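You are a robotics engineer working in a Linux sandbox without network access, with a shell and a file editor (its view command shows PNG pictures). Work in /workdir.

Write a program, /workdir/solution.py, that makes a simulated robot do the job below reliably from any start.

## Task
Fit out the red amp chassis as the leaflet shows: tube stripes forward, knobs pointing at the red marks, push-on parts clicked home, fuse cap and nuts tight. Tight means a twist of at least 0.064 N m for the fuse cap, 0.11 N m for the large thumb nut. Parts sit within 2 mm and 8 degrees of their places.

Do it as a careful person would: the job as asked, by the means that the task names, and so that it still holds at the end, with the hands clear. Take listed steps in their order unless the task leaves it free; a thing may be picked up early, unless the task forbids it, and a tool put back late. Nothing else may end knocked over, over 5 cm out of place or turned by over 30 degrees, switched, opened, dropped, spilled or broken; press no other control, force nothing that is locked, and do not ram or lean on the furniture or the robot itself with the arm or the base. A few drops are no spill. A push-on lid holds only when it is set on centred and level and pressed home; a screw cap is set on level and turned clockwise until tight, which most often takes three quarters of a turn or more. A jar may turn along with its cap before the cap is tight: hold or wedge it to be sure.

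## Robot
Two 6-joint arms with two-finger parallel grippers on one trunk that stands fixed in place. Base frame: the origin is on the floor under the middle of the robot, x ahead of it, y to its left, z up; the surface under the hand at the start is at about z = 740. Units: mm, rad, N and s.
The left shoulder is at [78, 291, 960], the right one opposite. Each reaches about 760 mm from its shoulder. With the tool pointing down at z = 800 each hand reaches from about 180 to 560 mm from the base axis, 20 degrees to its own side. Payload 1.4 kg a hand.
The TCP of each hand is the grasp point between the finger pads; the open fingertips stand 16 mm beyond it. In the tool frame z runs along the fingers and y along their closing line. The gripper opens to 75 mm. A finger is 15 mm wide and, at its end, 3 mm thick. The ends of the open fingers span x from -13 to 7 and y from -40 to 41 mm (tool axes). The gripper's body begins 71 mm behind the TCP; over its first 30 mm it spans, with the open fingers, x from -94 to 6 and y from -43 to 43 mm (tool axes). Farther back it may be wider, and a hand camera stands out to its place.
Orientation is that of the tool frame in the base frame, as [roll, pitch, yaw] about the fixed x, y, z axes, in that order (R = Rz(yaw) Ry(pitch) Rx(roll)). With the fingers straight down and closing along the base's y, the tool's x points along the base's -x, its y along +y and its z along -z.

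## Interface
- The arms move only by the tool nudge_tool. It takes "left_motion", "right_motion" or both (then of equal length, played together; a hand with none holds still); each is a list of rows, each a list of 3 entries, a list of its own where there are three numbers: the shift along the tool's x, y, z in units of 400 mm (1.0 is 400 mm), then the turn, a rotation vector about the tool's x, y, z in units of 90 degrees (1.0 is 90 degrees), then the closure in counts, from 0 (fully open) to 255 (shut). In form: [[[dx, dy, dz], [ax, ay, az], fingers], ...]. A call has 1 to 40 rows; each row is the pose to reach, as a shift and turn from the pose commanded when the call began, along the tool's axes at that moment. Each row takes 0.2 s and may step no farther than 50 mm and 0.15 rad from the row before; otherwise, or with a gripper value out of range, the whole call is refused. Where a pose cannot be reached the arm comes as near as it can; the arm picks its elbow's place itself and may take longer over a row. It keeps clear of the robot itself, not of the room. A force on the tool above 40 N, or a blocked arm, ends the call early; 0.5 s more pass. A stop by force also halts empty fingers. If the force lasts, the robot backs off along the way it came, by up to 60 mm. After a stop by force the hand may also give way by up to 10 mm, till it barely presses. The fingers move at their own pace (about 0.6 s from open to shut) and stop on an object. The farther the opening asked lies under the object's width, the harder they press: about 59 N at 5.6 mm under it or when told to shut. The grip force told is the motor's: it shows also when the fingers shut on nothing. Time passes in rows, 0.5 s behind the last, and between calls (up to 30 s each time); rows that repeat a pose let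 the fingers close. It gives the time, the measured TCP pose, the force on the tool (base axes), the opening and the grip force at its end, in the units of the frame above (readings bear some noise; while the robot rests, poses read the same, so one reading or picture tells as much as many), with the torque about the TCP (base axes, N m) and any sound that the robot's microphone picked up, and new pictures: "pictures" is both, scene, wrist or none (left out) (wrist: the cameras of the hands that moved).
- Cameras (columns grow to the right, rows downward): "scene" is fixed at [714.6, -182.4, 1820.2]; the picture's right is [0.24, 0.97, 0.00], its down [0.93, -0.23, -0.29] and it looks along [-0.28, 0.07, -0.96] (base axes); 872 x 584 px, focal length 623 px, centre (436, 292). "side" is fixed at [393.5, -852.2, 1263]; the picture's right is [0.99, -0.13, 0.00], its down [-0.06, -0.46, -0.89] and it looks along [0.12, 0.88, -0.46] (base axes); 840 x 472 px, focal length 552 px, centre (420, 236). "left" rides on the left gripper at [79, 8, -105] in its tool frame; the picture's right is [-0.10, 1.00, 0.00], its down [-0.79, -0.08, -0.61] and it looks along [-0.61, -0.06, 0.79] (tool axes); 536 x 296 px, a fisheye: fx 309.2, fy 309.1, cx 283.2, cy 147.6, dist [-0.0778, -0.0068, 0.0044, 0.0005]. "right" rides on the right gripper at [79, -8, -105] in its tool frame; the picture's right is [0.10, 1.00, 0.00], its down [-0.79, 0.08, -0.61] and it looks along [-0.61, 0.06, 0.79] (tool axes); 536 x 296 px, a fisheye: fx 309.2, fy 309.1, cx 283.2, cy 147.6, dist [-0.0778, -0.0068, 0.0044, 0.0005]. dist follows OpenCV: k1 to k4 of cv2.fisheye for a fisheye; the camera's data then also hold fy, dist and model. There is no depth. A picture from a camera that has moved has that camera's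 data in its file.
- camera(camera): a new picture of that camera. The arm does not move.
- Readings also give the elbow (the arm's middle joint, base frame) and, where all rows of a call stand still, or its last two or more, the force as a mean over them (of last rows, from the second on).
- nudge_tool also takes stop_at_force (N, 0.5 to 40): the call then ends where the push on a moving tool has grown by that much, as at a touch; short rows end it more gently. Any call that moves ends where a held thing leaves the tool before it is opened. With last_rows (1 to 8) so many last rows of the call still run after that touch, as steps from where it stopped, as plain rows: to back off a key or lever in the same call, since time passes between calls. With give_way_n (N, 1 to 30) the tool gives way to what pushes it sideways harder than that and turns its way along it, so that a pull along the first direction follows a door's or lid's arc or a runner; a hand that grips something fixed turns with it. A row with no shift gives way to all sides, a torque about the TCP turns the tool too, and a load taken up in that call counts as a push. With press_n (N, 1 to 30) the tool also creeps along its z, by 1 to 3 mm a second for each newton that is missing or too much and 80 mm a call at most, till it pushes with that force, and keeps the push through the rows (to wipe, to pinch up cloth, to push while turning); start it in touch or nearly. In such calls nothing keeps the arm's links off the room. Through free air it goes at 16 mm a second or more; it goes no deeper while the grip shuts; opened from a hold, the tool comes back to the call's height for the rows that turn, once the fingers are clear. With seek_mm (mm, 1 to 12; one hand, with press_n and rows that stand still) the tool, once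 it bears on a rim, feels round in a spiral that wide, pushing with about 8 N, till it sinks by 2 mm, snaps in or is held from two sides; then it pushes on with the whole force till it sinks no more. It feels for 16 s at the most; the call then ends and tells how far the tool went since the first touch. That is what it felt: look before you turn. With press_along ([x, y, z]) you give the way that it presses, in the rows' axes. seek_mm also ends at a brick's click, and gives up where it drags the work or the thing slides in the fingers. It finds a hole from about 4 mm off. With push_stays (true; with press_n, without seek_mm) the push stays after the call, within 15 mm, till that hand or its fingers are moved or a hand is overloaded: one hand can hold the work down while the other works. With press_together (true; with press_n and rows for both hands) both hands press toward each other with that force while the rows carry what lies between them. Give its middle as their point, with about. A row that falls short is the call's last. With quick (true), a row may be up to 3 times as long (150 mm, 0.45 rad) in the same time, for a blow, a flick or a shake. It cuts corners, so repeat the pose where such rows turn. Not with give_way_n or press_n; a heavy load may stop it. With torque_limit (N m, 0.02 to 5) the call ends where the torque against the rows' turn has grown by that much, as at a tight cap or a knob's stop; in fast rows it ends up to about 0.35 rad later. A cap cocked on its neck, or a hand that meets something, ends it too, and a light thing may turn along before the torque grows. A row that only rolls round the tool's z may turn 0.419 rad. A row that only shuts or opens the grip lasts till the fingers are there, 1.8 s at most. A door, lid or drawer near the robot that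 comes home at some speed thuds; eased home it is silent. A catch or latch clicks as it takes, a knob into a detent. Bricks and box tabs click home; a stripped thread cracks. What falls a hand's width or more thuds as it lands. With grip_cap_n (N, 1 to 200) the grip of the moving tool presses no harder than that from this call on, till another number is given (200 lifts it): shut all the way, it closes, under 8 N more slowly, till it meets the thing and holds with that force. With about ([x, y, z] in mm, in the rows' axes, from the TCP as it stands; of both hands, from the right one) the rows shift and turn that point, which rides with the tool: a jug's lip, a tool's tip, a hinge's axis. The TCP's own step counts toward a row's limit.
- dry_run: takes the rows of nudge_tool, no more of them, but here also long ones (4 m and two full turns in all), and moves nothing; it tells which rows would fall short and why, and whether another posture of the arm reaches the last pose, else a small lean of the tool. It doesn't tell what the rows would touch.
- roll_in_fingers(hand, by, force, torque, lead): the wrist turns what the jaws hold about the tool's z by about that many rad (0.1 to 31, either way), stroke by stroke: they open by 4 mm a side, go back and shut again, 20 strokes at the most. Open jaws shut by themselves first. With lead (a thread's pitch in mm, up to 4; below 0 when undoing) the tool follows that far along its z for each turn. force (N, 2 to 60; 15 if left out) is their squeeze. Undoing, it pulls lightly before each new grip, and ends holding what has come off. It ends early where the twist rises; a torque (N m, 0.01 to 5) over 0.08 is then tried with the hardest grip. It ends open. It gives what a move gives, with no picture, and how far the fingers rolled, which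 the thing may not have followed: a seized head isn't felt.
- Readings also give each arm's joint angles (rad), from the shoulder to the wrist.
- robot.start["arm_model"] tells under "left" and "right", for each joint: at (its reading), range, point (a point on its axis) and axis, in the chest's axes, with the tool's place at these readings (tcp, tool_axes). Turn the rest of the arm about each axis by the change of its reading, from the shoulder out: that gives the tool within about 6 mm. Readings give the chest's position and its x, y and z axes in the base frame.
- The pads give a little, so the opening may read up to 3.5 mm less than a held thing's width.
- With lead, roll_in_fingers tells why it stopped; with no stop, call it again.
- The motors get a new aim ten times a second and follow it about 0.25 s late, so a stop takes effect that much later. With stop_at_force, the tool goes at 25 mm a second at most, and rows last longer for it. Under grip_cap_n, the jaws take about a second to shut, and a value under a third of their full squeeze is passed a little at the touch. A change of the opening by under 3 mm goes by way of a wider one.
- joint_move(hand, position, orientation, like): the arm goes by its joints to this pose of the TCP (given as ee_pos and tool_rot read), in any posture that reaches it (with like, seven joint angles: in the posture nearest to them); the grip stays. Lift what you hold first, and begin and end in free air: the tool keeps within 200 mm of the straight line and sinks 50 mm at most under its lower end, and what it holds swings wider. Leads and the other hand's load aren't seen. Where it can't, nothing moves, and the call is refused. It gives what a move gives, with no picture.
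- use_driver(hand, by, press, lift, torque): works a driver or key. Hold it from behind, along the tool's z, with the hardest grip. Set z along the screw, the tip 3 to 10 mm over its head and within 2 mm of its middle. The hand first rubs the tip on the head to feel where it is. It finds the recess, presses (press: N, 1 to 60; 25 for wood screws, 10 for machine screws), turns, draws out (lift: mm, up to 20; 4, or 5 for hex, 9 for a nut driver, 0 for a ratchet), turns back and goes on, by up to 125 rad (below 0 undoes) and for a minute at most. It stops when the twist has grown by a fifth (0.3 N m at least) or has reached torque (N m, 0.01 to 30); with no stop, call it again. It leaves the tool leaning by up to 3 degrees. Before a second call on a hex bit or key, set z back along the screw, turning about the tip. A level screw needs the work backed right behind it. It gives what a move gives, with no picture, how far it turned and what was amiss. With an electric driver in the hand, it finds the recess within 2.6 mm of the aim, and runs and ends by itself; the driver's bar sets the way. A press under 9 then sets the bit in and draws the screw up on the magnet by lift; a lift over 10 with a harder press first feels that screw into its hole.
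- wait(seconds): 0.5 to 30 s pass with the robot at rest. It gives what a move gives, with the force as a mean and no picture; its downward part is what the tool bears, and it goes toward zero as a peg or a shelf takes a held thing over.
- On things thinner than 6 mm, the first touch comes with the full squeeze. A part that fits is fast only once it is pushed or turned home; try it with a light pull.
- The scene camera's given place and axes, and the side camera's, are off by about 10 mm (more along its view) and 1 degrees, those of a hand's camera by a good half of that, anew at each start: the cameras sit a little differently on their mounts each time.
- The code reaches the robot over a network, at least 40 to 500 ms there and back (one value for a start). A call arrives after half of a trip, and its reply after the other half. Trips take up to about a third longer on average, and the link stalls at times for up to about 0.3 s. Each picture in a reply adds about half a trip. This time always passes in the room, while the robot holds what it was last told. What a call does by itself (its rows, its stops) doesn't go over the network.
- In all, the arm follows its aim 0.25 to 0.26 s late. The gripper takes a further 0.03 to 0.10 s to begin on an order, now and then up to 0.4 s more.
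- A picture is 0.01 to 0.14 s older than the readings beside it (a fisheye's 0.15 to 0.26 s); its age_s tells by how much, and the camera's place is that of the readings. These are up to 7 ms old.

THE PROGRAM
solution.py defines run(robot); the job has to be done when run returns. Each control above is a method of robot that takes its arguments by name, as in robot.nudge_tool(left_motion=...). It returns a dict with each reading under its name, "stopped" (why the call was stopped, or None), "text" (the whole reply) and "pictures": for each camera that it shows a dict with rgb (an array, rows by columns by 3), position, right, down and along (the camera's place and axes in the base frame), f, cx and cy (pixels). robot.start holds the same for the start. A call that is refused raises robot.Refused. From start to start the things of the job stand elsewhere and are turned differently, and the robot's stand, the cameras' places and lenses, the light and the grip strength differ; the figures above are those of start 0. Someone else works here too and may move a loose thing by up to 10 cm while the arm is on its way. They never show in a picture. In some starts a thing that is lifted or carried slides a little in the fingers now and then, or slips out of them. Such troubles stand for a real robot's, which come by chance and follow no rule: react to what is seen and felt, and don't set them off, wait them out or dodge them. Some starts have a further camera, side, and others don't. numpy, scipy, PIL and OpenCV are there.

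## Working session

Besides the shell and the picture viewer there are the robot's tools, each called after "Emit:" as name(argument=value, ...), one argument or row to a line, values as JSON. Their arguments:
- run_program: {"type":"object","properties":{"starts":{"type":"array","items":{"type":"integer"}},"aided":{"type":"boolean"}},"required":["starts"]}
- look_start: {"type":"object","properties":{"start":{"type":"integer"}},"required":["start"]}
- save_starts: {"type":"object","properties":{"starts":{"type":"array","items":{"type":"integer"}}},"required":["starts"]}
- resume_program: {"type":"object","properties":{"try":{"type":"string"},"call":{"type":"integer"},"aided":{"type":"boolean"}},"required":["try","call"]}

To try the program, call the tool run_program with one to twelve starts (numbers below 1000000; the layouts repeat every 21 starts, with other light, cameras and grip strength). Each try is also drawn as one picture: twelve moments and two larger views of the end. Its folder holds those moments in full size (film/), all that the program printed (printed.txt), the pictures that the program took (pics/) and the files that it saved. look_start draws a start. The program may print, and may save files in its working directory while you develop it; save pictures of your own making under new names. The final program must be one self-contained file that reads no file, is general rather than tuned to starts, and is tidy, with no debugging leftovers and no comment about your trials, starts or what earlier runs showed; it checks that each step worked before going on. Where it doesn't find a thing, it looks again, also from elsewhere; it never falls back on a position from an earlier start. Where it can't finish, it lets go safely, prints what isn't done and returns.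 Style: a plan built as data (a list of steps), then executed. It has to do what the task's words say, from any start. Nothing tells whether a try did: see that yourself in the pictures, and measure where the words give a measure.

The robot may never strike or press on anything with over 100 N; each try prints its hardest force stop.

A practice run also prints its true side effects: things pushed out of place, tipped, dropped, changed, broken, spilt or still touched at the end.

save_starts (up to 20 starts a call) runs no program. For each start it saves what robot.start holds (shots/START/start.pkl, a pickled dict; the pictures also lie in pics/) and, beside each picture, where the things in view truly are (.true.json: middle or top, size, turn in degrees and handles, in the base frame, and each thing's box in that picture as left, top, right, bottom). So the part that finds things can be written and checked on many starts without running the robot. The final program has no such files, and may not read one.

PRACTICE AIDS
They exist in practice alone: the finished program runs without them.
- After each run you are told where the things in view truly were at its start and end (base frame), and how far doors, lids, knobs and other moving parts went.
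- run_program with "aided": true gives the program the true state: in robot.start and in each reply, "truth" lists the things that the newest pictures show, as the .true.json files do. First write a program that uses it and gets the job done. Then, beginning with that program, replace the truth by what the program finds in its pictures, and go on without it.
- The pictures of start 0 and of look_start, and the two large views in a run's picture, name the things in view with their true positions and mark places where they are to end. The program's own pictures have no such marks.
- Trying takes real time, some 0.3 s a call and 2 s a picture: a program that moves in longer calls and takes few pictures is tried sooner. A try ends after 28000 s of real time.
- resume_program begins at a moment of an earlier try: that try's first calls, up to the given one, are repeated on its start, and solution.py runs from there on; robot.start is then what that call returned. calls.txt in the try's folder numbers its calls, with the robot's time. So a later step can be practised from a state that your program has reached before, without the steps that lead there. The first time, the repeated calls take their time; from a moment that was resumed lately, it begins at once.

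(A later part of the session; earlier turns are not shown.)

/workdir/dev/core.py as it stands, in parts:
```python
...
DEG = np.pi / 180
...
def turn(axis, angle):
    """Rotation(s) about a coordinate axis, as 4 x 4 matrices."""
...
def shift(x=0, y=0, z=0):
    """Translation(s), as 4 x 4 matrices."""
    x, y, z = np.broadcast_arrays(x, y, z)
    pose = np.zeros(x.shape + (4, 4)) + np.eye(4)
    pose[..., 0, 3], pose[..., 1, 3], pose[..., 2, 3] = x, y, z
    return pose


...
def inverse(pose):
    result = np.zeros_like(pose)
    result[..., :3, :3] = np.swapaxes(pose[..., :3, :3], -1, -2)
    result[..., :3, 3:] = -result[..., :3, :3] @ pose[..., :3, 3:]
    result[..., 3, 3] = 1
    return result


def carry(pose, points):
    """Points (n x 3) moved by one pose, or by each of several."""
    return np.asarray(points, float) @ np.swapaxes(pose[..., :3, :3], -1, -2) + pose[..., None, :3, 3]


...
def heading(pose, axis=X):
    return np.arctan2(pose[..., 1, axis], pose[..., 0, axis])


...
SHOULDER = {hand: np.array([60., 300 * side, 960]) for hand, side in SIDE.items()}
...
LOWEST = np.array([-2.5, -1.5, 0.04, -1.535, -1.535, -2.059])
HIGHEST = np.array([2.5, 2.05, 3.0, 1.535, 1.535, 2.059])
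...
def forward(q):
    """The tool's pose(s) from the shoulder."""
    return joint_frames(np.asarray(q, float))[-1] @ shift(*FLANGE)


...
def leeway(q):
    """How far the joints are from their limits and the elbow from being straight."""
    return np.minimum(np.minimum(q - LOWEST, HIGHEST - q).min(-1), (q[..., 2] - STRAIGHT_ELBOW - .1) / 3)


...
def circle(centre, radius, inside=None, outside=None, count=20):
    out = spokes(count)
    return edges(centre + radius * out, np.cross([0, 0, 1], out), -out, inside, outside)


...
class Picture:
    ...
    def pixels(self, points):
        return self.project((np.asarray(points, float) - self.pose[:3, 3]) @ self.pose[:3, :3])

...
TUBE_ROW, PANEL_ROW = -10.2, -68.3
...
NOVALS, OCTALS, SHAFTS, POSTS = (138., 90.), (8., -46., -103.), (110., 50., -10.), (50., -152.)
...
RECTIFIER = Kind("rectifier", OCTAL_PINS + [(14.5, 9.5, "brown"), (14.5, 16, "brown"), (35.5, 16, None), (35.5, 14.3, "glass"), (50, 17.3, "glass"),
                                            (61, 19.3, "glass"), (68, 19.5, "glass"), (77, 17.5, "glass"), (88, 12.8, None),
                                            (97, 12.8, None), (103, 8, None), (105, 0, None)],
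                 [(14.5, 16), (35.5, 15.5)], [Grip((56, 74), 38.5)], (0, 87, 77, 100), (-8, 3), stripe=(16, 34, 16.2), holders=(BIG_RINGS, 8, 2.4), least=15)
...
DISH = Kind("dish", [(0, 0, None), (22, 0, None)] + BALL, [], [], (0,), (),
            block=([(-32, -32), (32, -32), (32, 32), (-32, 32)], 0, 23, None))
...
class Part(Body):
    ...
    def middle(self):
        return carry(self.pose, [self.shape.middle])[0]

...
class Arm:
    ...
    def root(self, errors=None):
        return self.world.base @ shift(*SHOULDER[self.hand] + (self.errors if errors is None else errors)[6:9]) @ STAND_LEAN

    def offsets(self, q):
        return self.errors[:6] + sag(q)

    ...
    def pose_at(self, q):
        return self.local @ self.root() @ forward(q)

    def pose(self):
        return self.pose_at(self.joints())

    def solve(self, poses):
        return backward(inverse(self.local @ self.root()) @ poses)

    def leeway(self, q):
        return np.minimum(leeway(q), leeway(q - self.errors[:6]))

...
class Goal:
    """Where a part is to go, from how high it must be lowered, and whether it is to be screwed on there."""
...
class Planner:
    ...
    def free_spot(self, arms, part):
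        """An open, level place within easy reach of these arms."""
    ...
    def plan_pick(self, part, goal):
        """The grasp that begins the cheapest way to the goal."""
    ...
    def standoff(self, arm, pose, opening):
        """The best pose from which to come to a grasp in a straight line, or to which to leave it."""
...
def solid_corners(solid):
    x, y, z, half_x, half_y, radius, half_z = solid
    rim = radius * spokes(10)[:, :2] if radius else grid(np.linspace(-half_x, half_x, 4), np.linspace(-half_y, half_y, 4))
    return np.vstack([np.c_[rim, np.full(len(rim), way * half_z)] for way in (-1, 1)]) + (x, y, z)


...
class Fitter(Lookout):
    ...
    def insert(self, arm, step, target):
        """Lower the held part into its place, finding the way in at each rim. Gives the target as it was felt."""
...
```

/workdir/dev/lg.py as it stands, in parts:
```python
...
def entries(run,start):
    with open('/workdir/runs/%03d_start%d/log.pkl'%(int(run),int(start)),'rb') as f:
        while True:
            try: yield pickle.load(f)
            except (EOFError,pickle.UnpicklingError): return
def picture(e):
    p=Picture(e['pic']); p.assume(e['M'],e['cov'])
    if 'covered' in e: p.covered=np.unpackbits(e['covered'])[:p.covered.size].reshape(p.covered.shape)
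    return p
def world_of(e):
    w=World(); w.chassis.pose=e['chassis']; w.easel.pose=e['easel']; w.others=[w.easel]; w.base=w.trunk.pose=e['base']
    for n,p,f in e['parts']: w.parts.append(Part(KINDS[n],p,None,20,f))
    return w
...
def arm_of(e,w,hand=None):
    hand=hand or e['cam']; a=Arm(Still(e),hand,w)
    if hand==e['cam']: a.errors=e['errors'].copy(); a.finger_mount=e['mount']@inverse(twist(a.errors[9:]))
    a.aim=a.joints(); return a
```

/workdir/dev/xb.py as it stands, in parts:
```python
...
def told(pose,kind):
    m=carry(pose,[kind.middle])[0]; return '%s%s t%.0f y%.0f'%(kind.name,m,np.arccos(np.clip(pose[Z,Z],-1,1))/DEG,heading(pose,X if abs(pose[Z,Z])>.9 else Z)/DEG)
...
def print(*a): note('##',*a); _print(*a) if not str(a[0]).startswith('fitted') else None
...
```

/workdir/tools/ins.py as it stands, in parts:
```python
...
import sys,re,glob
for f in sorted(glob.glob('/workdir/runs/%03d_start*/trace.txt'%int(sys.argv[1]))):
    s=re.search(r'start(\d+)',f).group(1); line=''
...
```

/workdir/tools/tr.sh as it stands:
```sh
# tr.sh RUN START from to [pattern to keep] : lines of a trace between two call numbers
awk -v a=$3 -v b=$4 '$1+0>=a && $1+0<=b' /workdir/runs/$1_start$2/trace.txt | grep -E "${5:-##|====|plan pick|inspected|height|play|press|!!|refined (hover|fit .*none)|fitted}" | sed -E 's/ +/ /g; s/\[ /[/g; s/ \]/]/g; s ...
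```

```bash
cd /workdir && grep -H "left the tool" runs/020_*/trace.txt | grep '!!' | sed 's/runs\/020_start//; s/\/trace.txt//; s/the commanded.*//' | cut -c1-170; echo; grep -H "thud" runs/02*/trace.txt | sed 's/runs\/020_start//; s/\/trace.txt//; s/the commanded.*//' | cut -c1-110; for s in 253 255 256 257; do echo $s; awk '/==== step 14/,0' runs/020_start$s/trace.txt | grep "plan pick\|shut\|held\|!!\|refined fit" | cut -c1-170; done
```

```text
253: 956 2316s    !! fit/screw [] stopped in row 22 (right hand): the held thing left the tool; 
253:1050 2594s    !! fit/screw [] stopped in row 18 (right hand): the held thing left the tool; 
255: 884 2181s    !! fit/screw [] stopped in row 23 (left hand): the held thing left the tool; 
255: 976 2454s    !! fit/screw [] stopped in row 18 (right hand): the held thing left the tool; 
256:1086 2757s    !! fit/screw [] stopped in row 20 (left hand): the held thing left the tool; 
256:1176 3023s    !! fit/screw [] stopped in row 15 (right hand): the held thing left the tool; 
257:1623 3571s    !! fit/screw [] stopped in row 18 (left hand): the held thing left the tool; 
257:1631 3590s    !! fit/screw [] stopped in row 25 (left hand): the held thing left the tool; 
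258: 802 2078s    !! fit/screw [] stopped in row 17 (right hand): the held thing left the tool; 
258: 831 2147s    !! hover/go/follow ['heard: thud'] stopped in row 12 (right hand): the held thing left the tool; 

258: 831 2147s    !! hover/go/follow ['heard: thud'] stopped in row 12 (right hand): the held thing left the t
260: 391  908s    !! go_to_best/go/follow ['heard: thud'] 
253
 883 2078s plan pick right cost 7.6 final True width 20 tool pitch 10 to [-10.5  49.9 925.5] t0 grasp at [-2.1  0.6 19.3] pick pitch 10
 887 2086s     refined fit thumb nut[-172.9 -223.5  755.9] t0 y-70 | true-est [-0.1  0.5 -1.9] t0 y-112
 890 2093s    shut 45 N open 17.3
 895 2108s    held thumb nut[-10.4  50.1 950.2] t0 y120 | true-est [-0.6 -1.1 -1.2] t1 y82 open 17.3
 956 2316s    !! fit/screw [] stopped in row 22 (right hand): the held thing left the tool; the commanded pose is now the measured one
 956 2316s ## first thumb nut: stopped in row 22 (right hand): the held thing left the tool; the commanded pose is now the measured one
 960 2326s    !! fit/screw [] stopped in row 4 (right hand): the torque grew by the amount asked; the commanded pose is now the measured one
 964 2332s    !! fit/screw [] stopped in row 4 (right hand): the torque grew by the amount asked; the commanded pose is now the measured one
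 972 2348s plan pick right cost 5.5 final True width 20 tool pitch 0 to [ -10.6 -152.2  925.5] t0 grasp at [-0.8  1.3 19.5] pick pitch 0
 977 2358s     refined fit thumb nut[-159.9 -261.   754.3] t0 y-21 | true-est [149.9 311.  176.7] t0 y36
 981 2367s    shut 45 N open 18.4
 987 2385s    held thumb nut[ -10.6 -152.6  951. ] t0 y-180 | true-est [  0.6 202.6 -20. ] t0 y36 open 18.4
1050 2594s    !! fit/screw [] stopped in row 18 (right hand): the held thing left the tool; the commanded pose is now the measured one
1050 2594s ## second thumb nut: stopped in row 18 (right hand): the held thing left the tool; the commanded pose is now the measured one
1054 2604s    !! fit/screw [] stopped in row 6 (right hand): the torque grew by the amount asked; the commanded pose is now the measured one
1058 2612s    !! fit/screw [] stopped in row 7 (right hand): the torque grew by the amount asked; the commanded pose is now the measured one
255
 807 1933s plan pick left cost 8.4 final True width 20 tool pitch 40 to [-11.2  82.4 925.5] t0 grasp at [ 5.6  1.5 18.3] pick pitch 40
 813 1953s     refined fit thumb nut[-128.8 -266.9  754.9] t0 y89 | true-est [-34.2 121.9  -0.9] t0 y-142
 818 1964s    shut 45 N open 18.1
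 823 1979s    held thumb nut[-11.4  81.6 953.2] t0 y-151 | true-est [-151.6 -226.6 -199.2] t0 y-142 open 18.0
 884 2181s    !! fit/screw [] stopped in row 23 (left hand): the held thing left the tool; the commanded pose is now the measured one
 884 2181s ## first thumb nut: stopped in row 23 (left hand): the held thing left the tool; the commanded pose is now the measured one
 888 2190s    !! fit/screw [] stopped in row 5 (left hand): the torque grew by the amount asked; the commanded pose is now the measured one
 892 2196s    !! fit/screw [] stopped in row 4 (left hand): the torque grew by the amount asked; the commanded pose is now the measured one
 900 2218s plan pick right cost 6.7 final True width 20 tool pitch 10 to [ -14.9 -119.5  925.5] t0 grasp at [-1.1 -1.9 19.3] pick pitch 10
 904 2230s     refined fit thumb nut[-162.9 -144.5  754.7] t0 y16 | true-est [-0.1 -0.5 -0.7] t0 y-142
 908 2238s    shut 45 N open 18.7
 913 2248s    held thumb nut[ -15.3 -119.8  951.6] t0 y44 | true-est [ 0.3 -1.2  0.4] t0 y-114 open 18.7
 976 2454s    !! fit/screw [] stopped in row 18 (right hand): the held thing left the tool; the commanded pose is now the measured one
 976 2454s ## second thumb nut: stopped in row 18 (right hand): the held thing left the tool; the commanded pose is now the measured one
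 980 2463s    !! fit/screw [] stopped in row 5 (right hand): the torque grew by the amount asked; the commanded pose is now the measured one
 984 2470s    !! fit/screw [] stopped in row 6 (right hand): the torque grew by the amount asked; the commanded pose is now the measured one
256
 997 2458s plan pick right cost 17.0 final False width 20 tool pitch 30 to [ -70. -435.  740.] t0 grasp at [ 1.6 -0.4 20.4] pick pitch 30
1009 2503s plan pick left cost 6.8 final True width 20 tool pitch 10 to [-10.2  49.8 925.5] t0 grasp at [-1.9  1.1 19.3] pick pitch 10
1014 2523s     refined fit thumb nut[-161.5 -174.6  755.6] t0 y-42 | true-est [ 0.5  0.6 -1.6] t0 y154
1019 2534s    shut 45 N open 18.5
1023 2545s    held thumb nut[ -8.9  49.6 951.7] t0 y60 | true-est [-1.1  0.4 -0.7] t0 y-103 open 18.5
1086 2757s    !! fit/screw [] stopped in row 20 (left hand): the held thing left the tool; the commanded pose is now the measured one
1086 2757s ## first thumb nut: stopped in row 20 (left hand): the held thing left the tool; the commanded pose is now the measured one
1090 2765s    !! fit/screw [] stopped in row 3 (left hand): the torque grew by the amount asked; the commanded pose is now the measured one
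1094 2771s    !! fit/screw [] stopped in row 3 (left hand): the torque grew by the amount asked; the commanded pose is now the measured one
1102 2790s plan pick right cost 7.4 final True width 20 tool pitch 10 to [ -10.1 -152.2  925.5] t0 grasp at [ 1.6 -1.6 19.3] pick pitch 10
1107 2802s     refined fit thumb nut[-118.2 -286.9  754.4] t0 y-13 | true-est [ 0.2 -0.1 -0.4] t0 y141
1110 2808s    shut 45 N open 17.8
1115 2818s    held thumb nut[  -9.8 -151.7  951.1] t0 y-30 | true-est [-1.2 -1.3  1.9] t3 y129 open 18.0
1176 3023s    !! fit/screw [] stopped in row 15 (right hand): the held thing left the tool; the commanded pose is now the measured one
1176 3023s ## second thumb nut: stopped in row 15 (right hand): the held thing left the tool; the commanded pose is now the measured one
1180 3030s    !! fit/screw [] stopped in row 3 (right hand): the torque grew by the amount asked; the commanded pose is now the measured one
1184 3036s    !! fit/screw [] stopped in row 3 (right hand): the torque grew by the amount asked; the commanded pose is now the measured one
257
1544 3327s plan pick left cost 6.8 final True width 20 tool pitch 10 to [-10.4  50.  925.5] t0 grasp at [ 1.6  1.6 19.3] pick pitch 10
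1550 3349s     refined fit thumb nut[-171.9 -149.   755.2] t0 y58 | true-est [-0.1  0.  -1.2] t0 y-84
1555 3360s    shut 45 N open 18.6
1560 3373s    held thumb nut[-10.7  48.5 953.1] t0 y165 | true-est [ 0.7  0.5 -0.1] t0 y23 open 18.6
1623 3571s    !! fit/screw [] stopped in row 18 (left hand): the held thing left the tool; the commanded pose is now the measured one
1623 3571s ## first thumb nut: stopped in row 18 (left hand): the held thing left the tool; the commanded pose is now the measured one
1627 3579s    !! fit/screw [] stopped in row 3 (left hand): the torque grew by the amount asked; the commanded pose is now the measured one
1631 3590s    !! fit/screw [] stopped in row 25 (left hand): the held thing left the tool; the commanded pose is now the measured one
1631 3590s ## first thumb nut: stopped in row 25 (left hand): the held thing left the tool; the commanded pose is now the measured one
1635 3599s    !! fit/screw [] stopped in row 3 (left hand): the torque grew by the amount asked; the commanded pose is now the measured one
```

```bash
cd /workdir && awk '/==== step 4/,/==== step 5/' runs/020_start252/trace.txt | grep -v "  pic\|near " | cut -c1-230 | head -48; echo; awk '/==== step 4/,/==== step 5/' runs/020_start260/trace.txt | grep -v "  pic\|near " | cut -c1-200 | head -24
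```

```text
 241  538s ==== step 4 rectifier
 247  553s     refined find rectifier[ -14.8 -354.8  765.8] t78 y52 p0.22/0.04 | true-est [0.8 1.8 0.2] t78 y-126
 249  563s     refined find rectifier[ -14.5 -354.7  765.4] t78 y52 p0.23/0.05 | true-est [0.5 1.7 0.6] t78 y-126
 251  566s     refined find rectifier[ -14.4 -354.6  765.4] t78 y52 p0.25/0.05 | true-est [0.4 1.6 0.6] t78 y-126
 251  566s inspected rectifier[ -14.  -353.2  766.6] t76 y53 -> rectifier[ -14.4 -354.6  765.4] t78 y52 p0.25/0.05 | true-est [0.4 1.6 0.6] t78 y-126 score 36
 251  566s plan pick right cost 6.4 final False width 36 FETCH grasp at [ 4.9  1.2 51.8] pick pitch 14
 254  577s    settled pick 0.2deg [-0.2  0.2  0.7]
 255  577s     refined fit rectifier[ -13.7 -353.6  766.4] t78 y53 p0.25/0.05 | true-est [-0.3  0.6 -0.4] t78 y-126
 256  579s    slid pick [-0.5  0.8 -1.1]
 259  586s    settled pick 0.2deg [ 0.2 -0.2 -0.1]
 260  588s    shut 45 N open 36.6
 261  589s plan carry right cost 9.4 final False width 36 tool pitch 5 to [ -92.6 -465.   755.4] t87
 263  599s    settled hover 0.3deg [ 1.2 -0.9  1.9]
 264  599s    held rectifier[-146.3 -464.5  776.3] t87 y-180 p0.25/0.05 | true-est [ 1.3  0.5 -1.3] t87 y-2 open 36.6
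 265  601s    slid set_down [-0.8  0.5  0.6]
 267  606s    settled set_down 0.1deg [0.4 0.2 0.6]
 268  607s    slid set_down [-0.2  0.7 -4.7]
 271  610s    slid let_go [ 0.  -1.4 -1.2]
 275  617s     refined find rectifier[-144.1 -464.9  757.7] t87 y177 p0.29/0.06 | true-est [-1.9  0.9  0.3] t87 y-2
 277  626s     refined find rectifier[-144.4 -464.4  757.6] t87 y177 p0.31/0.06 | true-est [-1.6  0.4  0.4] t87 y-2
 279  631s     refined find rectifier[-144.5 -464.5  757.7] t87 y177 p0.31/0.06 | true-est [-1.5  0.5  0.3] t87 y-2
 279  631s inspected rectifier[-145.2 -465.3  758.2] t87 y180 -> rectifier[-144.5 -464.5  757.7] t87 y177 p0.31/0.06 | true-est [-1.5  0.5  0.3] t87 y-2 score 62
 279  631s plan pick right cost 2.1 final True width 38 tool pitch 20 to [-145. -465.  740.] t0 grasp at [-1.6  0.  68.8] pick pitch 67
 282  640s    settled pick 0.2deg [ 0.5 -0.4 -0.5]
 283  640s ## rectifier: it is no longer where it was
 288  653s     refined find rectifier[-144.9 -464.1  758.2] t87 y179 p0.31/0.06 | true-est [-1.1  0.1 -0.2] t87 y-2
 290  658s     refined find rectifier[-144.9 -464.2  758. ] t87 y179 p0.31/0.06 | true-est [-1.1  0.2  0. ] t87 y-2
 292  662s     refined find rectifier[-144.8 -464.   757.9] t87 y179 p0.31/0.06 | true-est [-1.2 -0.   0.1] t87 y-2
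 292  662s inspected rectifier[-144.5 -464.5  757.7] t87 y177 -> rectifier[-144.8 -464.   757.9] t87 y179 p0.31/0.06 | true-est [-1.2 -0.   0.1] t87 y-2 score 62
 292  662s plan pick right cost 8.7 final True width 38 tool pitch 20 to [-145. -465.  740.] t0 grasp at [-1.6  0.  68.8] pick pitch 67
 295  671s    settled pick 0.1deg [ 0.2 -0.1  0.5]
 296  671s     refined fit rectifier[-145.2 -464.9  757.8] t87 y177 p0.31/0.06 | true-est [-0.8  0.9  0.2] t87 y-2
 297  673s    slid pick [ 0.6 -1.3 -3.2]
 300  678s    settled pick 0.7deg [-0.3 -0.2 -1.3]
 301  679s    shut 45 N open 37.5
 302  680s plan carry right cost 0.6 final True width 38 tool pitch 20 to [-145. -465.  740.] t0
 306  694s    settled hover 0.4deg [-2.4  1.1 -2.5]
 307  694s    held rectifier[-142.9 -466.3  814.9] t0 y-29 p0.31/0.06 | true-est [ 1.9 -0.7 -2.9] t1 y-26 open 37.5
 308  695s    slid set_down [-1.7 -0.8 -3.4]
 311  702s    settled set_down 0.2deg [-0.6  0.1  0.8]
 312  704s    slid set_down [ 0.3 -0.2 -6.6]
 315  708s    slid let_go [-0.7 -0.1 -0.9]
 319  713s     refined find rectifier[-141.3 -463.9  792.9] t0 y-24 p0.98/0.98 | true-est [-1.7  0.9 -0.9] t0 y-26
 319  713s inspected rectifier[-145.5 -464.8  792.5] t0 y-29 -> rectifier[-141.3 -463.9  792.9] t0 y-24 p0.98/0.98 | true-est [-1.7  0.9 -0.9] t0 y-26 score 48
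 319  713s plan pick right cost 0.2 final True width 38 tool pitch 10 to [ -10.3 -103.   806.5] t0 grasp at [-2.3 -2.3 67.5] pick pitch 10
 324  726s    settled pick 0.4deg [-0.3 -0.1 -2.2]
 325  726s     refined fit rectifier[-142.  -463.3  793.2] t0 y-23 p0.99/0.98 | true-est [-1.   0.3 -1.2] t0 y-26
 326  730s    slid pick [ 1.2 -2.6 -3.5]

 255  573s ==== step 4 rectifier
 264  599s     refined find rectifier[  -9.6 -392.5  759.7] t87 y71 p0.21/0.04 | true-est [-0.4  1.5  0.3] t83 y-109
 266  604s     refined find rectifier[  -9.7 -392.5  759.6] t87 y71 p0.21/0.04 | true-est [-0.3  1.5  0.4] t83 y-109
 268  610s     refined find rectifier[  -9.7 -392.5  759.6] t87 y71 p0.21/0.04 | true-est [-0.3  1.5  0.4] t83 y-109
 268  610s inspected rectifier[   4.7 -362.   766.2] t77 y72 -> rectifier[  -9.7 -392.5  759.6] t87 y71 p0.21/0.04 | true-est [-0.3  1.5  0.4] t83 y-109 score 73
 268  610s plan pick right cost 6.9 final False width 38 tool pitch 70 to [-175. -450.  740.] t0 grasp at [ 3.3  1.9 63.4] pick pitch 17
 273  625s ## rectifier: the hand is held off its place
 280  642s     refined find rectifier[  26.  -404.4  758.6] t87 y70 p0.69/0.69 | true-est [-0.   0.4 -0.6] t87 y67
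 282  647s     refined find rectifier[  25.9 -404.5  758.6] t87 y70 p1.00/1.00 | true-est [ 0.1  0.5 -0.6] t87 y67
 282  647s inspected rectifier[  -9.7 -392.5  759.6] t87 y71 -> rectifier[  25.9 -404.5  758.6] t87 y70 p1.00/1.00 | true-est [ 0.1  0.5 -0.6] t87 y67 score 32
 282  647s plan pick right cost 6.9 final False width 40 FETCH grasp at [-5.3 -2.9 49.4] pick pitch 23
 285  661s    settled pick 0.3deg [ 0.4  0.  -0.2]
 286  661s     refined fit rectifier[  26.2 -404.9  757.7] t87 y69 p1.00/1.00 | true-est [-0.2  0.9  0.3] t87 y67
 287  664s    slid pick [ 1.1 -0.7 -1. ]
 290  671s    settled pick 0.1deg [ 0.  -0.3  1.4]
 291  673s    shut 45 N open 37.2
 292  674s plan carry right cost 14.3 final False width 39 tool pitch 22 to [-220.4 -476.2  756.1] t87
 295  685s    settled hover 0.2deg [ 0.3 -0.9  0.5]
 296  685s    held rectifier[-175.2 -449.7  778.3] t87 y30 p0.99/0.54 | true-est [ 0.2 -0.3 -1.3] t87 y32 open 37.2
 297  687s    slid set_down [-0.3 -1.1 -0.5]
 300  694s    settled set_down 0.2deg [-0.5  0.3  0. ]
 301  696s    slid set_down [ 0.3 -0.5 -3.3]
 304  699s    slid let_go [-2.5 -1.5 -2.2]
 308  705s     refined find rectifier[-175.7 -449.1  758.1] t87 y33 p1.00/1.00 | true-est [ 0.7  2.1 -0.1] t87 y31
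```

```bash
cd /workdir && bash tools/tr.sh 020 252 326 372 "" 200 | grep -v "near " | head -50; awk '$1>=324 && $1<=333' runs/020_start252/moves.txt | cut -c1-170; echo; bash tools/tr.sh 020 260 255 274 "" 200 | grep "pic \|##"; awk '$1>=268 && $1<=275' runs/020_start260/moves.txt | cut -c1-170; bash tools/tr.sh 020 260 308 395 "" 200 | grep -v "  pic\|near \|refined find" | head -50
```

```text
335 ## rectifier: the hand is held off its place
339 ## rectifier: the hand is held off its place
359 insp None
324 726 r pick/settle/shake rows9 pos[336.9, -480.6, 860.0] F[-0.5, 0.6, -0.6] T[-0.01, 0.01, -0.01] open50.5 grip0  
326 730 r pick/slide/follow rows6 pos[362.9, -467.3, 809.6] F[-1.1, 0.5, 0.2] T[0.01, 0.02, 0.01] open50.5 grip0  
327 732 r pick/settle/shake rows9 pos[362.3, -468.3, 809.3] F[-1.3, 0.0, -0.1] T[0.04, -0.02, -0.01] open50.5 grip0  
328 734 r pick/settle/shake rows9 pos[364.9, -470.0, 807.4] F[-1.6, 0.0, 0.5] T[0.0, -0.02, -0.02] open50.5 grip0  
329 737 r pick/settle/shake rows9 pos[364.5, -469.5, 805.3] F[-1.6, 0.0, 0.7] T[0.02, 0.02, 0.02] open50.5 grip0  
330 738 r fit/pick/shut rows3 pos[364.4, -469.6, 805.4] F[-1.0, 0.1, 0.4] T[0.02, 0.01, -0.03] open36.8 grip41  
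331 740 r lifts/rise/follow rows3 pos[364.9, -470.0, 831.9] F[0.4, 0.5, -1.4] T[-0.01, -0.04, -0.04] open36.8 grip41  
332 747 r hover/go/follow rows30 pos[502.1, -115.8, 912.3] F[-2.6, -0.5, -1.5] T[-0.01, 0.04, 0.0] open36.7 grip40  
333 749 r hover/settle/shake rows9 pos[503.1, -114.1, 907.4] F[10.0, 2.7, 1.2] T[-0.04, 0.04, -0.02] open36.7 grip40  

273 ## rectifier: the hand is held off its place
269 613 r pick/go/open_to rows1 pos[496.1, -411.4, 811.1] F[-0.9, 0.9, 0.5] T[-0.03, 0.01, 0.0] open51.3 grip0  
270 618 r pick/go/follow rows21 pos[594.6, -371.1, 805.8] F[-8.4, -1.6, -1.0] T[0.0, -0.83, -0.04] open51.3 grip0  
271 620 r pick/settle/shake rows9 pos[578.0, -373.0, 812.4] F[-1.5, 0.3, -2.1] T[0.05, -0.38, -0.03] open51.3 grip0  
272 623 r pick/settle/shake rows9 pos[584.2, -371.8, 808.6] F[-4.6, -0.4, -1.1] T[0.02, -0.59, -0.01] open51.3 grip0  
273 625 r pick/settle/shake rows9 pos[585.0, -372.3, 798.2] F[-15.9, -1.2, -3.1] T[0.0, -0.91, 0.03] open51.3 grip0  
274 628 r go_to_best/go/follow rows8 pos[545.4, -411.0, 800.0] F[6.6, -0.8, 0.5] T[0.02, 0.09, -0.01] open51.3 grip0  
275 629 r go_to_best/go/open_to rows1 pos[547.6, -411.0, 802.4] F[5.0, -1.2, -0.1] T[-0.01, 0.04, -0.02] open74.9 grip0  
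308 insp rectifier[-175.7 -449.1 758.1] t87 y33 p1.00/1.00 | [0.7 2.1 -0.1] t87 y31 score 76
308 plan pick right cost 6.3 final False tool pitch 60 to [-175. -450. 740.] t0 pick pitch 27
339 insp rectifier[-188.6 -411.7 758.5] t87 y18 p0.21/0.04 | [-3.4 8.7 -0.5] t87 y40 score 41
339 plan pick right cost 6.0 final False tool pitch 60 to [-175. -450. 740.] t0 pick pitch 27
369 insp rectifier[-162.3 -410. 758.4] t87 y55 p0.22/0.04 | [-3.7 5. -0.4] t87 y-114 score 42
369 plan pick right cost 6.1 final False tool pitch 70 to [-175. -450. 740.] t0 pick pitch 17
391 !! go_to_best/go/follow ['thud'] 
395 insp None
```

```bash
cd /workdir && awk '$1>=330 && $1<=345' runs/020_start252/moves.txt | cut -c1-170; awk '$1>=326 && $1<=345' runs/020_start252/trace.txt | cut -c1-200; cat tools/pics.py | head -20; ls runs/020_start252/ runs/020_start252/film
```

```text
330 738 r fit/pick/shut rows3 pos[364.4, -469.6, 805.4] F[-1.0, 0.1, 0.4] T[0.02, 0.01, -0.03] open36.8 grip41  
331 740 r lifts/rise/follow rows3 pos[364.9, -470.0, 831.9] F[0.4, 0.5, -1.4] T[-0.01, -0.04, -0.04] open36.8 grip41  
332 747 r hover/go/follow rows30 pos[502.1, -115.8, 912.3] F[-2.6, -0.5, -1.5] T[-0.01, 0.04, 0.0] open36.7 grip40  
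333 749 r hover/settle/shake rows9 pos[503.1, -114.1, 907.4] F[10.0, 2.7, 1.2] T[-0.04, 0.04, -0.02] open36.7 grip40  
334 752 r hover/settle/shake rows9 pos[502.6, -108.2, 915.4] F[-1.9, -0.7, -1.9] T[-0.02, 0.0, -0.01] open36.7 grip40  
335 754 r hover/settle/shake rows9 pos[502.8, -106.9, 921.7] F[7.3, 2.9, 2.4] T[-0.01, 0.01, -0.03] open36.7 grip40  
336 755 r hover/go/follow rows1 pos[502.6, -113.7, 912.0] F[-6.6, -0.9, -3.8] T[0.0, -0.01, -0.01] open36.7 grip41  
337 758 r hover/settle/shake rows9 pos[503.3, -114.7, 910.9] F[1.1, -0.1, 0.3] T[-0.04, 0.02, 0.04] open36.7 grip40  
338 760 r hover/settle/shake rows9 pos[501.8, -107.8, 913.2] F[3.3, 1.1, 1.7] T[-0.01, 0.05, 0.02] open36.7 grip40  
339 763 r hover/settle/shake rows9 pos[503.9, -107.0, 919.6] F[-5.5, -2.5, -1.5] T[0.02, 0.03, 0.0] open36.7 grip40  
340 773 r hover/go/follow rows40 pos[424.9, -428.5, 1070.5] F[2.1, -0.5, 1.6] T[0.01, 0.04, -0.02] open35.9 grip35  
341 777 r hover/go/follow rows15 pos[366.9, -471.1, 826.3] F[0.2, -0.7, 0.7] T[-0.02, -0.01, 0.01] open35.9 grip36  
342 780 r hover/settle/shake rows9 pos[366.4, -471.3, 827.6] F[-0.7, 0.4, -0.6] T[0.02, 0.02, -0.02] open35.9 grip36  
343 782 r hover/settle/shake rows9 pos[367.0, -469.4, 829.0] F[0.9, -1.0, -0.4] T[-0.01, -0.01, 0.01] open35.9 grip36  
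344 784 r hover/settle/shake rows9 pos[365.2, -470.5, 826.5] F[0.6, -0.3, 0.0] T[-0.01, 0.01, 0.0] open35.9 grip36  
 326  730s    slid pick [ 1.2 -2.6 -3.5]
 329  737s    settled pick 0.1deg [-0.4 -0.4  0.8]
 330  738s    shut 45 N open 36.8
 331  740s plan carry right cost 0.2 final True width 38 tool pitch 10 to [ -10.3 -103.   806.5] t0
 335  754s ## rectifier: the hand is held off its place
 335  754s plan carry right cost 0.2 final True width 38 tool pitch 10 to [ -10.3 -103.   806.5] t0
 339  763s ## rectifier: the hand is held off its place
 339  763s plan carry right cost 6.0 final False width 38 tool pitch 10 to [-145. -465.  740.] t0
 344  784s    settled hover 0.4deg [ 1.1  0.8 -2. ]
 345  784s   pic 88 right fit/hover moved 0.0deg 0.0mm hand [ 0.  0. -0.] chassis [-0. -0.] -0.0
 345  784s    held rectifier[-146.2 -466.   814.3] t0 y-180 p0.98/0.96 | true-est [-0.8  1.  -1.3] t4 y171 open 35.9
"""pics.py RUN START cols scale i j k... -> v/p.png"""
import sys; sys.path.insert(0,'/workdir/dev')
from lg import *
want=list(map(int,sys.argv[5:])); E={e['i']:e['pic']['rgb'] for e in entries(*sys.argv[1:3]) if e['i'] in want}
sheet([E[i] for i in want],'p.png',int(sys.argv[3]),float(sys.argv[4]),want)
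runs/020_start252/:
calls.txt
film
film.png
log.pkl
moves.txt
pics
printed.txt
solution.py
trace.txt

runs/020_start252/film:
00_0s.png
01_91s.png
02_238s.png
03_467s.png
04_882s.png
05_1199s.png
06_1472s.png
07_1751s.png
08_2163s.png
09_2659s.png
10_3097s.png
11_3601s.png
```

```bash
cd /workdir && sed -n '332,336p' runs/020_start252/calls.txt | cut -c1-300; sed -n '/^SIDE/,$p' src/p1_geometry.py | head -90
```

```text
332 746.8 s nudge_tool
333 749.2 s nudge_tool
334 751.7 s nudge_tool
335 754.1 s nudge_tool
336 755.3 s nudge_tool
SIDE = {"left": 1, "right": -1}
SHOULDER = {hand: np.array([60., 300 * side, 960]) for hand, side in SIDE.items()}
LINKS = [(Z, (0, 0, 0)), (Y, (20, 0, 0)), (Y, (0, 0, 264)), (Y, (-60, 0, 245)), (X, (0, 0, 73.8)), (Z, (0, 0, 0))]
FLANGE = np.array([44, 0, 166.6])
LOWEST = np.array([-2.5, -1.5, 0.04, -1.535, -1.535, -2.059])
HIGHEST = np.array([2.5, 2.05, 3.0, 1.535, 1.535, 2.059])
STRAIGHT_ELBOW = np.arctan2(60, 245)
STIFFNESS = np.array([80, 80, 80, 10, 10, 10]) * 1000.
GIVE = np.array([0, .09, .1, .38, .79, 0]) * DEG / 100
DOWN = np.diag([-1., 1, -1, 1])


def joint_frames(q):
    frames, pose = [], np.eye(4)
    for k, (axis, place) in enumerate(LINKS):
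        pose = pose @ shift(*place) @ turn(axis, q[..., k])
        frames.append(pose)
    return frames


def forward(q):
    """The tool's pose(s) from the shoulder."""
    return joint_frames(np.asarray(q, float))[-1] @ shift(*FLANGE)


def backward(pose):
    """The joint angles for tool pose(s) from the shoulder; out of reach, the elbow is straight."""
    wrist = pose[..., :3, 3] - pose[..., :3, :3] @ FLANGE
    swing = np.arctan2(wrist[..., 1], wrist[..., 0])
    axes = turn(Z, -swing) @ pose
    pitch = np.arctan2(axes[..., 0, 2], axes[..., 2, 2]) % (2 * np.pi)
    out = np.hypot(wrist[..., 0], wrist[..., 1]) - 20 - 73.8 * np.sin(pitch)
    up = wrist[..., 2] - 73.8 * np.cos(pitch)
    forearm = np.hypot(245, 60)
    bend = np.arccos(np.clip((out ** 2 + up ** 2 - 264 ** 2 - forearm ** 2) / (2 * 264 * forearm), -1, 1))
    lean = np.arctan2(out, up) - np.arctan2(forearm * np.sin(bend), 264 + forearm * np.cos(bend))
    elbow = bend + STRAIGHT_ELBOW
    return np.stack([swing, lean, elbow, pitch - lean - elbow, np.arcsin(np.clip(-axes[..., 1, 2], -1, 1)),
                     np.arctan2(axes[..., 1, 0], axes[..., 1, 1])], -1)


def leeway(q):
    """How far the joints are from their limits and the elbow from being straight."""
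    return np.minimum(np.minimum(q - LOWEST, HIGHEST - q).min(-1), (q[..., 2] - STRAIGHT_ELBOW - .1) / 3)


def joint_torques(q, point, force):
    """The joint torques that press with a force at a point, both from the shoulder."""
    return np.stack([(np.cross(point - frame[..., :3, 3], force) * frame[..., :3, axis]).sum(-1)
                     for frame, (axis, _) in zip(joint_frames(q), LINKS)], -1)


def sag(q):
    """How far the hand's weight bends each joint beyond its reading."""
    return GIVE * joint_torques(q, carry(joint_frames(q)[-1], [(0, 0, 70)])[..., 0, :], (0, 0, -1))


def pointing(place, yaw, pitch):
    """The tool pose(s) at a place, with the fingers swung forward from straight down."""
    return shift(*place) @ turn(Z, yaw) @ turn(Y, -np.asarray(pitch)) @ DOWN
```

```bash
cd /workdir/dev && cat > t12.py <<'EOF'
from lg import *
E=[e for e in entries(20,252) if 80<=e['i']<=90 and 'parts' in e]
for e in E:
    if e['i']==87 or e['i']==88:
        w=world_of(e); a=arm_of(e,w); print(e['i'],e['tag'],'errors',a.errors[:6]/DEG,a.errors[6:9])
        if e['held'] is not None and e['i']==88:
            for h in (29,20,10,0):
                T=shift(z=h)@w.chassis.pose@shift(TUBE_ROW,OCTALS[2],806.5)@inverse(e['held'])
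                q=a.solve(T); print(h,T[:3,3],q/DEG,'leeway %.3f'%a.leeway(q),'fk err',(a.pose_at(q)-T)[:3,3])
                qr=q-a.offsets(q); print('   read',qr/DEG,(forward(qr)[:3,3]+SHOULDER['right']), Rotation.from_matrix(forward(qr)[:3,:3]).as_euler('xyz'))
EOF
python3 t12.py
```

```text
87 fit/pick/look errors [ 0.3  0.6 -0.7  0.2 -0.4 -1.3] [ -0.8 -14.    0.8]
88 fit/hover/look errors [ 0.3  0.6 -0.7  0.2 -0.4 -1.3] [ -0.8 -14.    0.8]
29 [ -12.3 -105.   902.3] [ 24.3  53.   46.   72.4  -3.9 -20.8] leeway 0.154 fk err [ 0.  0. -0.]
   read [ 24.   52.   46.5  72.2  -3.5 -19.6] [ 498.  -109.9  901.3] [ 3.1  0.2 -2.4]
20 [ -12.3 -105.   893.3] [ 24.3  52.7  48.6  70.1  -3.9 -20.8] leeway 0.169 fk err [ 0.  0. -0.]
   read [ 24.   51.7  49.   69.9  -3.5 -19.6] [ 498.  -109.8  892.3] [ 3.1  0.2 -2.4]
10 [ -12.3 -105.   883.3] [ 24.3  52.6  51.1  67.8  -3.9 -20.8] leeway 0.184 fk err [ 0.  0. -0.]
   read [ 24.   51.6  51.5  67.5  -3.5 -19.6] [ 497.9 -109.8  882.3] [ 3.1  0.2 -2.4]
0 [ -12.3 -105.   873.3] [ 24.3  52.6  53.3  65.5  -3.9 -20.8] leeway 0.197 fk err [ 0.  0. -0.]
   read [ 24.   51.6  53.7  65.3  -3.5 -19.6] [ 497.9 -109.7  872.3] [ 3.1  0.2 -2.4]
```

```bash
cd /workdir/dev && awk '$1>=293 && $1<=302' ../runs/020_start252/moves.txt | cut -c1-150; cat > t12.py <<'EOF'
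from lg import *
for run,start,lo,hi in ((20,252,294,297),(20,260,266,268)):
  for e in entries(run,start):
    if lo<=e['n']<=hi and 'parts' in e:
        w=world_of(e); a=arm_of(e,w); print(e['i'],e['tag'],'errors',a.errors[:6]/DEG, 'q read',np.array(e['read']['right_joint angles'])/DEG)
        if start==252:
          p=[p for p in w.parts if p.shape is RECTIFIER][0]; P=Planner(w,[a]); 
          T=shift(-45*0)@a.pose()
          for d in (0,20,40,60): 
            q=a.solve(a.pose()@shift(z=d)); print(d,(q-a.offsets(q))/DEG,a.leeway(q)/DEG, (a.pose()@shift(z=d))[:3,3])
print(LOWEST/DEG,HIGHEST/DEG)
EOF
python3 t12.py; grep -rhi "short\|reach" ../runs/00[3-9]*/printed.txt ../runs/01*/printed.txt | cut -c1-200 | sort | uniq -c | sort -rn | head -8
```

```text
293 664 r pick/go/open_to rows1 pos[344.2, -513.9, 799.3] F[-1.0, 0.8, 1.1] T[-0.03, -0.02, 0.02] open50.5 grip0  
294 669 r pick/go/follow rows19 pos[348.9, -469.4, 794.9] F[-1.3, 0.1, 0.8] T[-0.02, 0.05, -0.01] open50.5 grip0  
295 671 r pick/settle/shake rows9 pos[348.4, -468.8, 793.9] F[0.3, 0.5, 0.0] T[-0.01, 0.03, 0.01] open50.5 grip0  
297 673 r pick/slide/follow rows4 pos[346.9, -466.7, 760.2] F[-0.1, -1.0, 2.9] T[0.02, 0.06, 0.04] open50.5 grip0  
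298 676 r pick/settle/shake rows9 pos[346.4, -468.1, 759.2] F[1.5, -0.9, 0.9] T[0.06, 0.04, -0.05] open50.5 grip0  
299 677 r pick/settle/shake rows9 pos[347.9, -467.8, 758.3] F[-0.7, -0.1, 2.3] T[0.03, 0.04, 0.03] open50.5 grip0  
300 678 r pick/settle/shake rows9 pos[347.8, -467.9, 758.3] F[0.1, -0.1, 1.3] T[-0.02, 0.01, 0.02] open50.5 grip0  
301 679 r fit/pick/shut rows3 pos[347.8, -468.0, 758.0] F[-0.3, 1.3, 0.0] T[-0.01, 0.01, 0.01] open37.5 grip40  
302 680 r lifts/rise/follow rows3 pos[349.6, -467.0, 785.4] F[-0.5, -0.1, -3.5] T[-0.08, -0.05, 0.05] open37.5 grip40  
83 fit/pick/look errors [ 0.3  0.6 -0.7  0.2 -0.4 -1.3] q read [-48.   28.5   0.  160.5 -66.2  47.6 -20.2]
0 [-47.9  28.5 160.6 -66.3 -42.4 -20.1] 11.200530397735106 [-160.8 -464.3  795.2]
20 [-44.8  32.4 157.5 -68.8 -39.7 -17.8] 14.251268345714594 [-142.4 -464.4  787.4]
40 [-41.9  36.  154.2 -70.2 -37.2 -15.9] 17.60488467895489 [-124.  -464.5  779.5]
60 [-39.3  39.2 150.5 -70.8 -35.  -14.3] 17.60719215964368 [-105.6 -464.6  771.6]
77 fit/find/inspect/look_closely/look errors [ 0.3  0.9 -0.7  3.  -0.3  1.6] q read [ -7.1  56.7   0.   61.4  56.1 110.5  81.3]
78 fit/find/inspect/look_closely/look errors [ 0.3  0.9 -0.7  2.9 -0.3  1.6] q read [-17.   31.8   0.  106.9  12.2  75.4 -30. ]
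[-143.2  -85.9    2.3  -87.9  -87.9 -118. ] [143.2 117.5 171.9  87.9  87.9 118. ]
      1 second power tube: out of reach
      1 0.4114995002746582 left hand would fall short: row 1 (row 1: joint 4 at its end (1 is at the shoulder); short by 290.0 mm and 0.0 rad; no clear posture reaches the last pose from here)
```

```bash
cd /workdir && awk '$1>=255 && $1<=282' runs/020_start260/trace.txt | grep "pic\|sorted" | cut -c1-120;  grep -n "overview" runs/020_start260/trace.txt | head; ls runs/020_start260/film; python3 - <<'EOF'
import sys; sys.path.insert(0,'/workdir/dev')
from lg import *
E={e['i']:e for e in entries(20,260) if e['i'] in (0,77,78,79,80,81)}
e=E[78]; w=world_of(e); print('easel',w.easel.pose[:3,3],heading(w.easel.pose)/DEG,[ (p.shape.name,p.middle.round()) for p in w.parts if not p.fitted and p.middle[Y]<-150])
print(np.array(w.easel.shape.solids).round())
p=picture(E[0]); im=cv2.resize(p.rgb,None,fx=1.5,fy=1.5)
for b in (w.easel,*[q for q in w.parts if q.shape is DISH]):
  for s in b.shape.solids:
    for u,v in p.pixels(carry(b.pose,solid_corners(s)))*1.5: cv2.circle(im,(int(u),int(v)),1,(255,0,0),-1)
cv2.imwrite('/workdir/v/p.png',im[100:800,200:1300,::-1])
EOF
```

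```text
 258  585s   pic 72 right inspect/look_closely moved 0.3deg 1.7mm hand [-0.4 -1.6 -0. ] chassis [-0.2  0.3] -0.0
 260  590s   pic 73 right inspect/look_closely moved 0.3deg 1.4mm hand [ 1.  -1.4  0.5] chassis [-0.2  0.3] -0.0
 264  599s   pic 76 right inspect/look_closely moved 0.1deg 3.5mm hand [-2.7  0.7 -1.9] chassis [-0.2  0.3] -0.0
 266  604s   pic 77 right inspect/look_closely moved 0.1deg 1.4mm hand [0.7 1.2 0.3] chassis [-0.2  0.3] -0.0
 268  610s   pic 78 right inspect/look_closely moved 0.2deg 0.6mm hand [-0.5 -0.2  0.1] chassis [-0.2  0.3] -0.0
 268  610s plan pick right cost 6.9 final False width 38 tool pitch 70 to [-175. -450.  740.] t0 grasp at [ 3.3  1.9 63.
 276  629s   pic 79 right inspect/look_closely moved 0.0deg 0.0mm hand [-0. -0.  0.] chassis [-0.2  0.3] -0.0
 278  637s   pic 80 right inspect/look_closely moved 0.1deg 0.6mm hand [ 0.1 -0.6  0.2] chassis [-0.2  0.3] -0.0
 280  642s   pic 81 right inspect/look_closely moved 0.2deg 1.2mm hand [0.8 0.8 0.5] chassis [-0.2  0.3] -0.0
 282  647s   pic 82 right inspect/look_closely moved 0.0deg 0.4mm hand [ 0.1  0.4 -0. ] chassis [-0.2  0.3] -0.0
 282  647s plan pick right cost 6.9 final False width 40 FETCH grasp at [-5.3 -2.9 49.4] pick pitch 23
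1:   5    9s   pic 0 overview
316: 408  945s   pic 111 overview
323: 421  977s   pic 118 overview
343: 462 1071s   pic 138 overview
350: 474 1126s   pic 144 overview
370: 514 1216s   pic 164 overview
377: 526 1269s   pic 170 overview
667: 853 1938s   pic 242 overview
671: 859 1957s   pic 245 overview
691: 898 2039s   pic 264 overview
00_0s.png
01_93s.png
02_188s.png
03_399s.png
04_778s.png
05_1126s.png
06_1337s.png
07_1839s.png
08_2224s.png
09_2696s.png
10_2994s.png
11_3194s.png
easel [181. -98.   0.] -4.0 [('dish', array([  95., -415.,  770.])), ('power tube', array([ 102., -340.,  792.])), ('fuse cap', array([-135., -270.,  760.])), ('thumb nut', array([-174., -275.,  754.])), ('power tube', array([  50., -235.,  794.])), ('thumb nut', array([-201., -163.,  754.])), ('jewel', array([ 126., -166.,  750.])), ('fuse', array([ -24., -235.,  765.])), ('rectifier', array([ -10., -392.,  760.]))]
[[ 93.   0. 751.  97. 214.   0.  11.]
 [ 99.   0. 773.  91. 214.   0.  11.]
 [105.   0. 795.  85. 214.   0.  11.]
 [112.   0. 817.  78. 214.   0.  11.]
 [118.   0. 839.  72. 214.   0.  11.]
 [124.   0. 861.  66. 214.   0.  11.]
 [130.   0. 883.  60. 214.   0.  11.]
 [137.   0. 905.  53. 214.   0.  11.]
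 [143.   0. 927.  47. 214.   0.  11.]
 [149.   0. 949.  41. 214.   0.  11.]
 [155.   0. 971.  35. 214.   0.  11.]
 [161.   0. 993.  29. 214.   0.  11.]]
```

View /workdir/v/p.png

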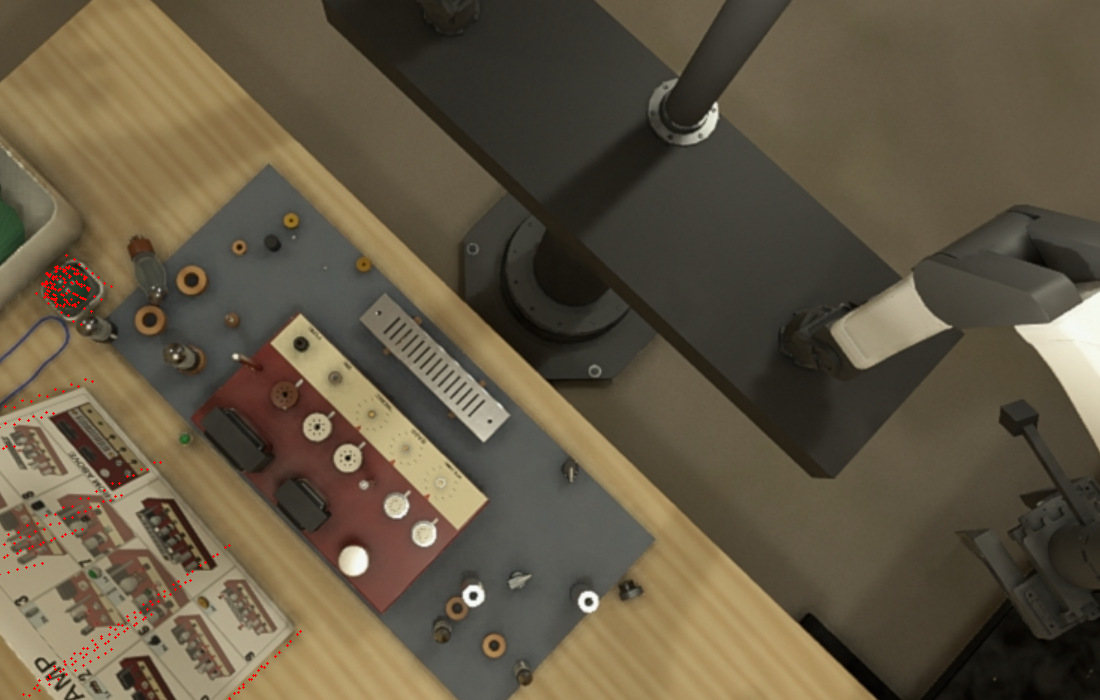

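```bash
cd /workdir/dev && cat > t12.py <<'EOF'
from lg import *
E={e['i']:e for e in entries(20,260) if e['i'] in (78,79)}
e=E[78]; w=world_of(e); a=arm_of(e,w); b=arm_of(e,w,'left'); P=Planner(w,[b,a])
p=[p for p in w.parts if p.shape is RECTIFIER][0]; print(told(p.pose,p.shape) if 0 else p.middle, heading(p.pose,Z)/DEG)
spot=P.free_spot([a],p); m=P.plan_pick(p,Goal(spot@turn(Z,np.arctan2(*(spot-a.root())[1::-1,3]))))
print(m.cost,m.grasp[:3,3]); H=p.pose@m.grasp; S=P.standoff(a,H,m.width+m.room)
for T in (H,S): q=a.solve(T); print(T.round(2)[:3],q/DEG,a.leeway(q)/DEG)
print(np.array(E[79]['read']['right_joint angles'])/DEG,E[79]['read']['right_ee_pos'],E[79]['read']['right_ft_force'],E[79]['read']['right_wrist_torque'])
EOF
python3 t12.py; cd ..; python3 tools/pics.py 20 260 2 1 77 78 79 80
```

```text
[  -9.7 -392.5  759.6] 71.43480634824621
9.538384297204683 [ 2.9  0.8 67.8]
[[   0.3    0.9    0.2   -5.5]
 [   0.9   -0.3   -0.  -378. ]
 [   0.1    0.2   -1.   763.4]] [-15.2  51.5  84.6  33.4  -2.2  93.8] 21.691518761186078
[[   0.3    0.9    0.2  -13.4]
 [   0.9   -0.3   -0.  -377.6]
 [   0.1    0.2   -1.   802.5]] [-15.4  45.6  85.6  38.3  -2.3  93.6] 22.02478420464143
[-11.   55.4   0.   62.8  57.1  80.4 -87.5] [547.6, -411.0, 802.4] [5.0, -1.2, -0.1] [-0.01, 0.04, -0.02]
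```

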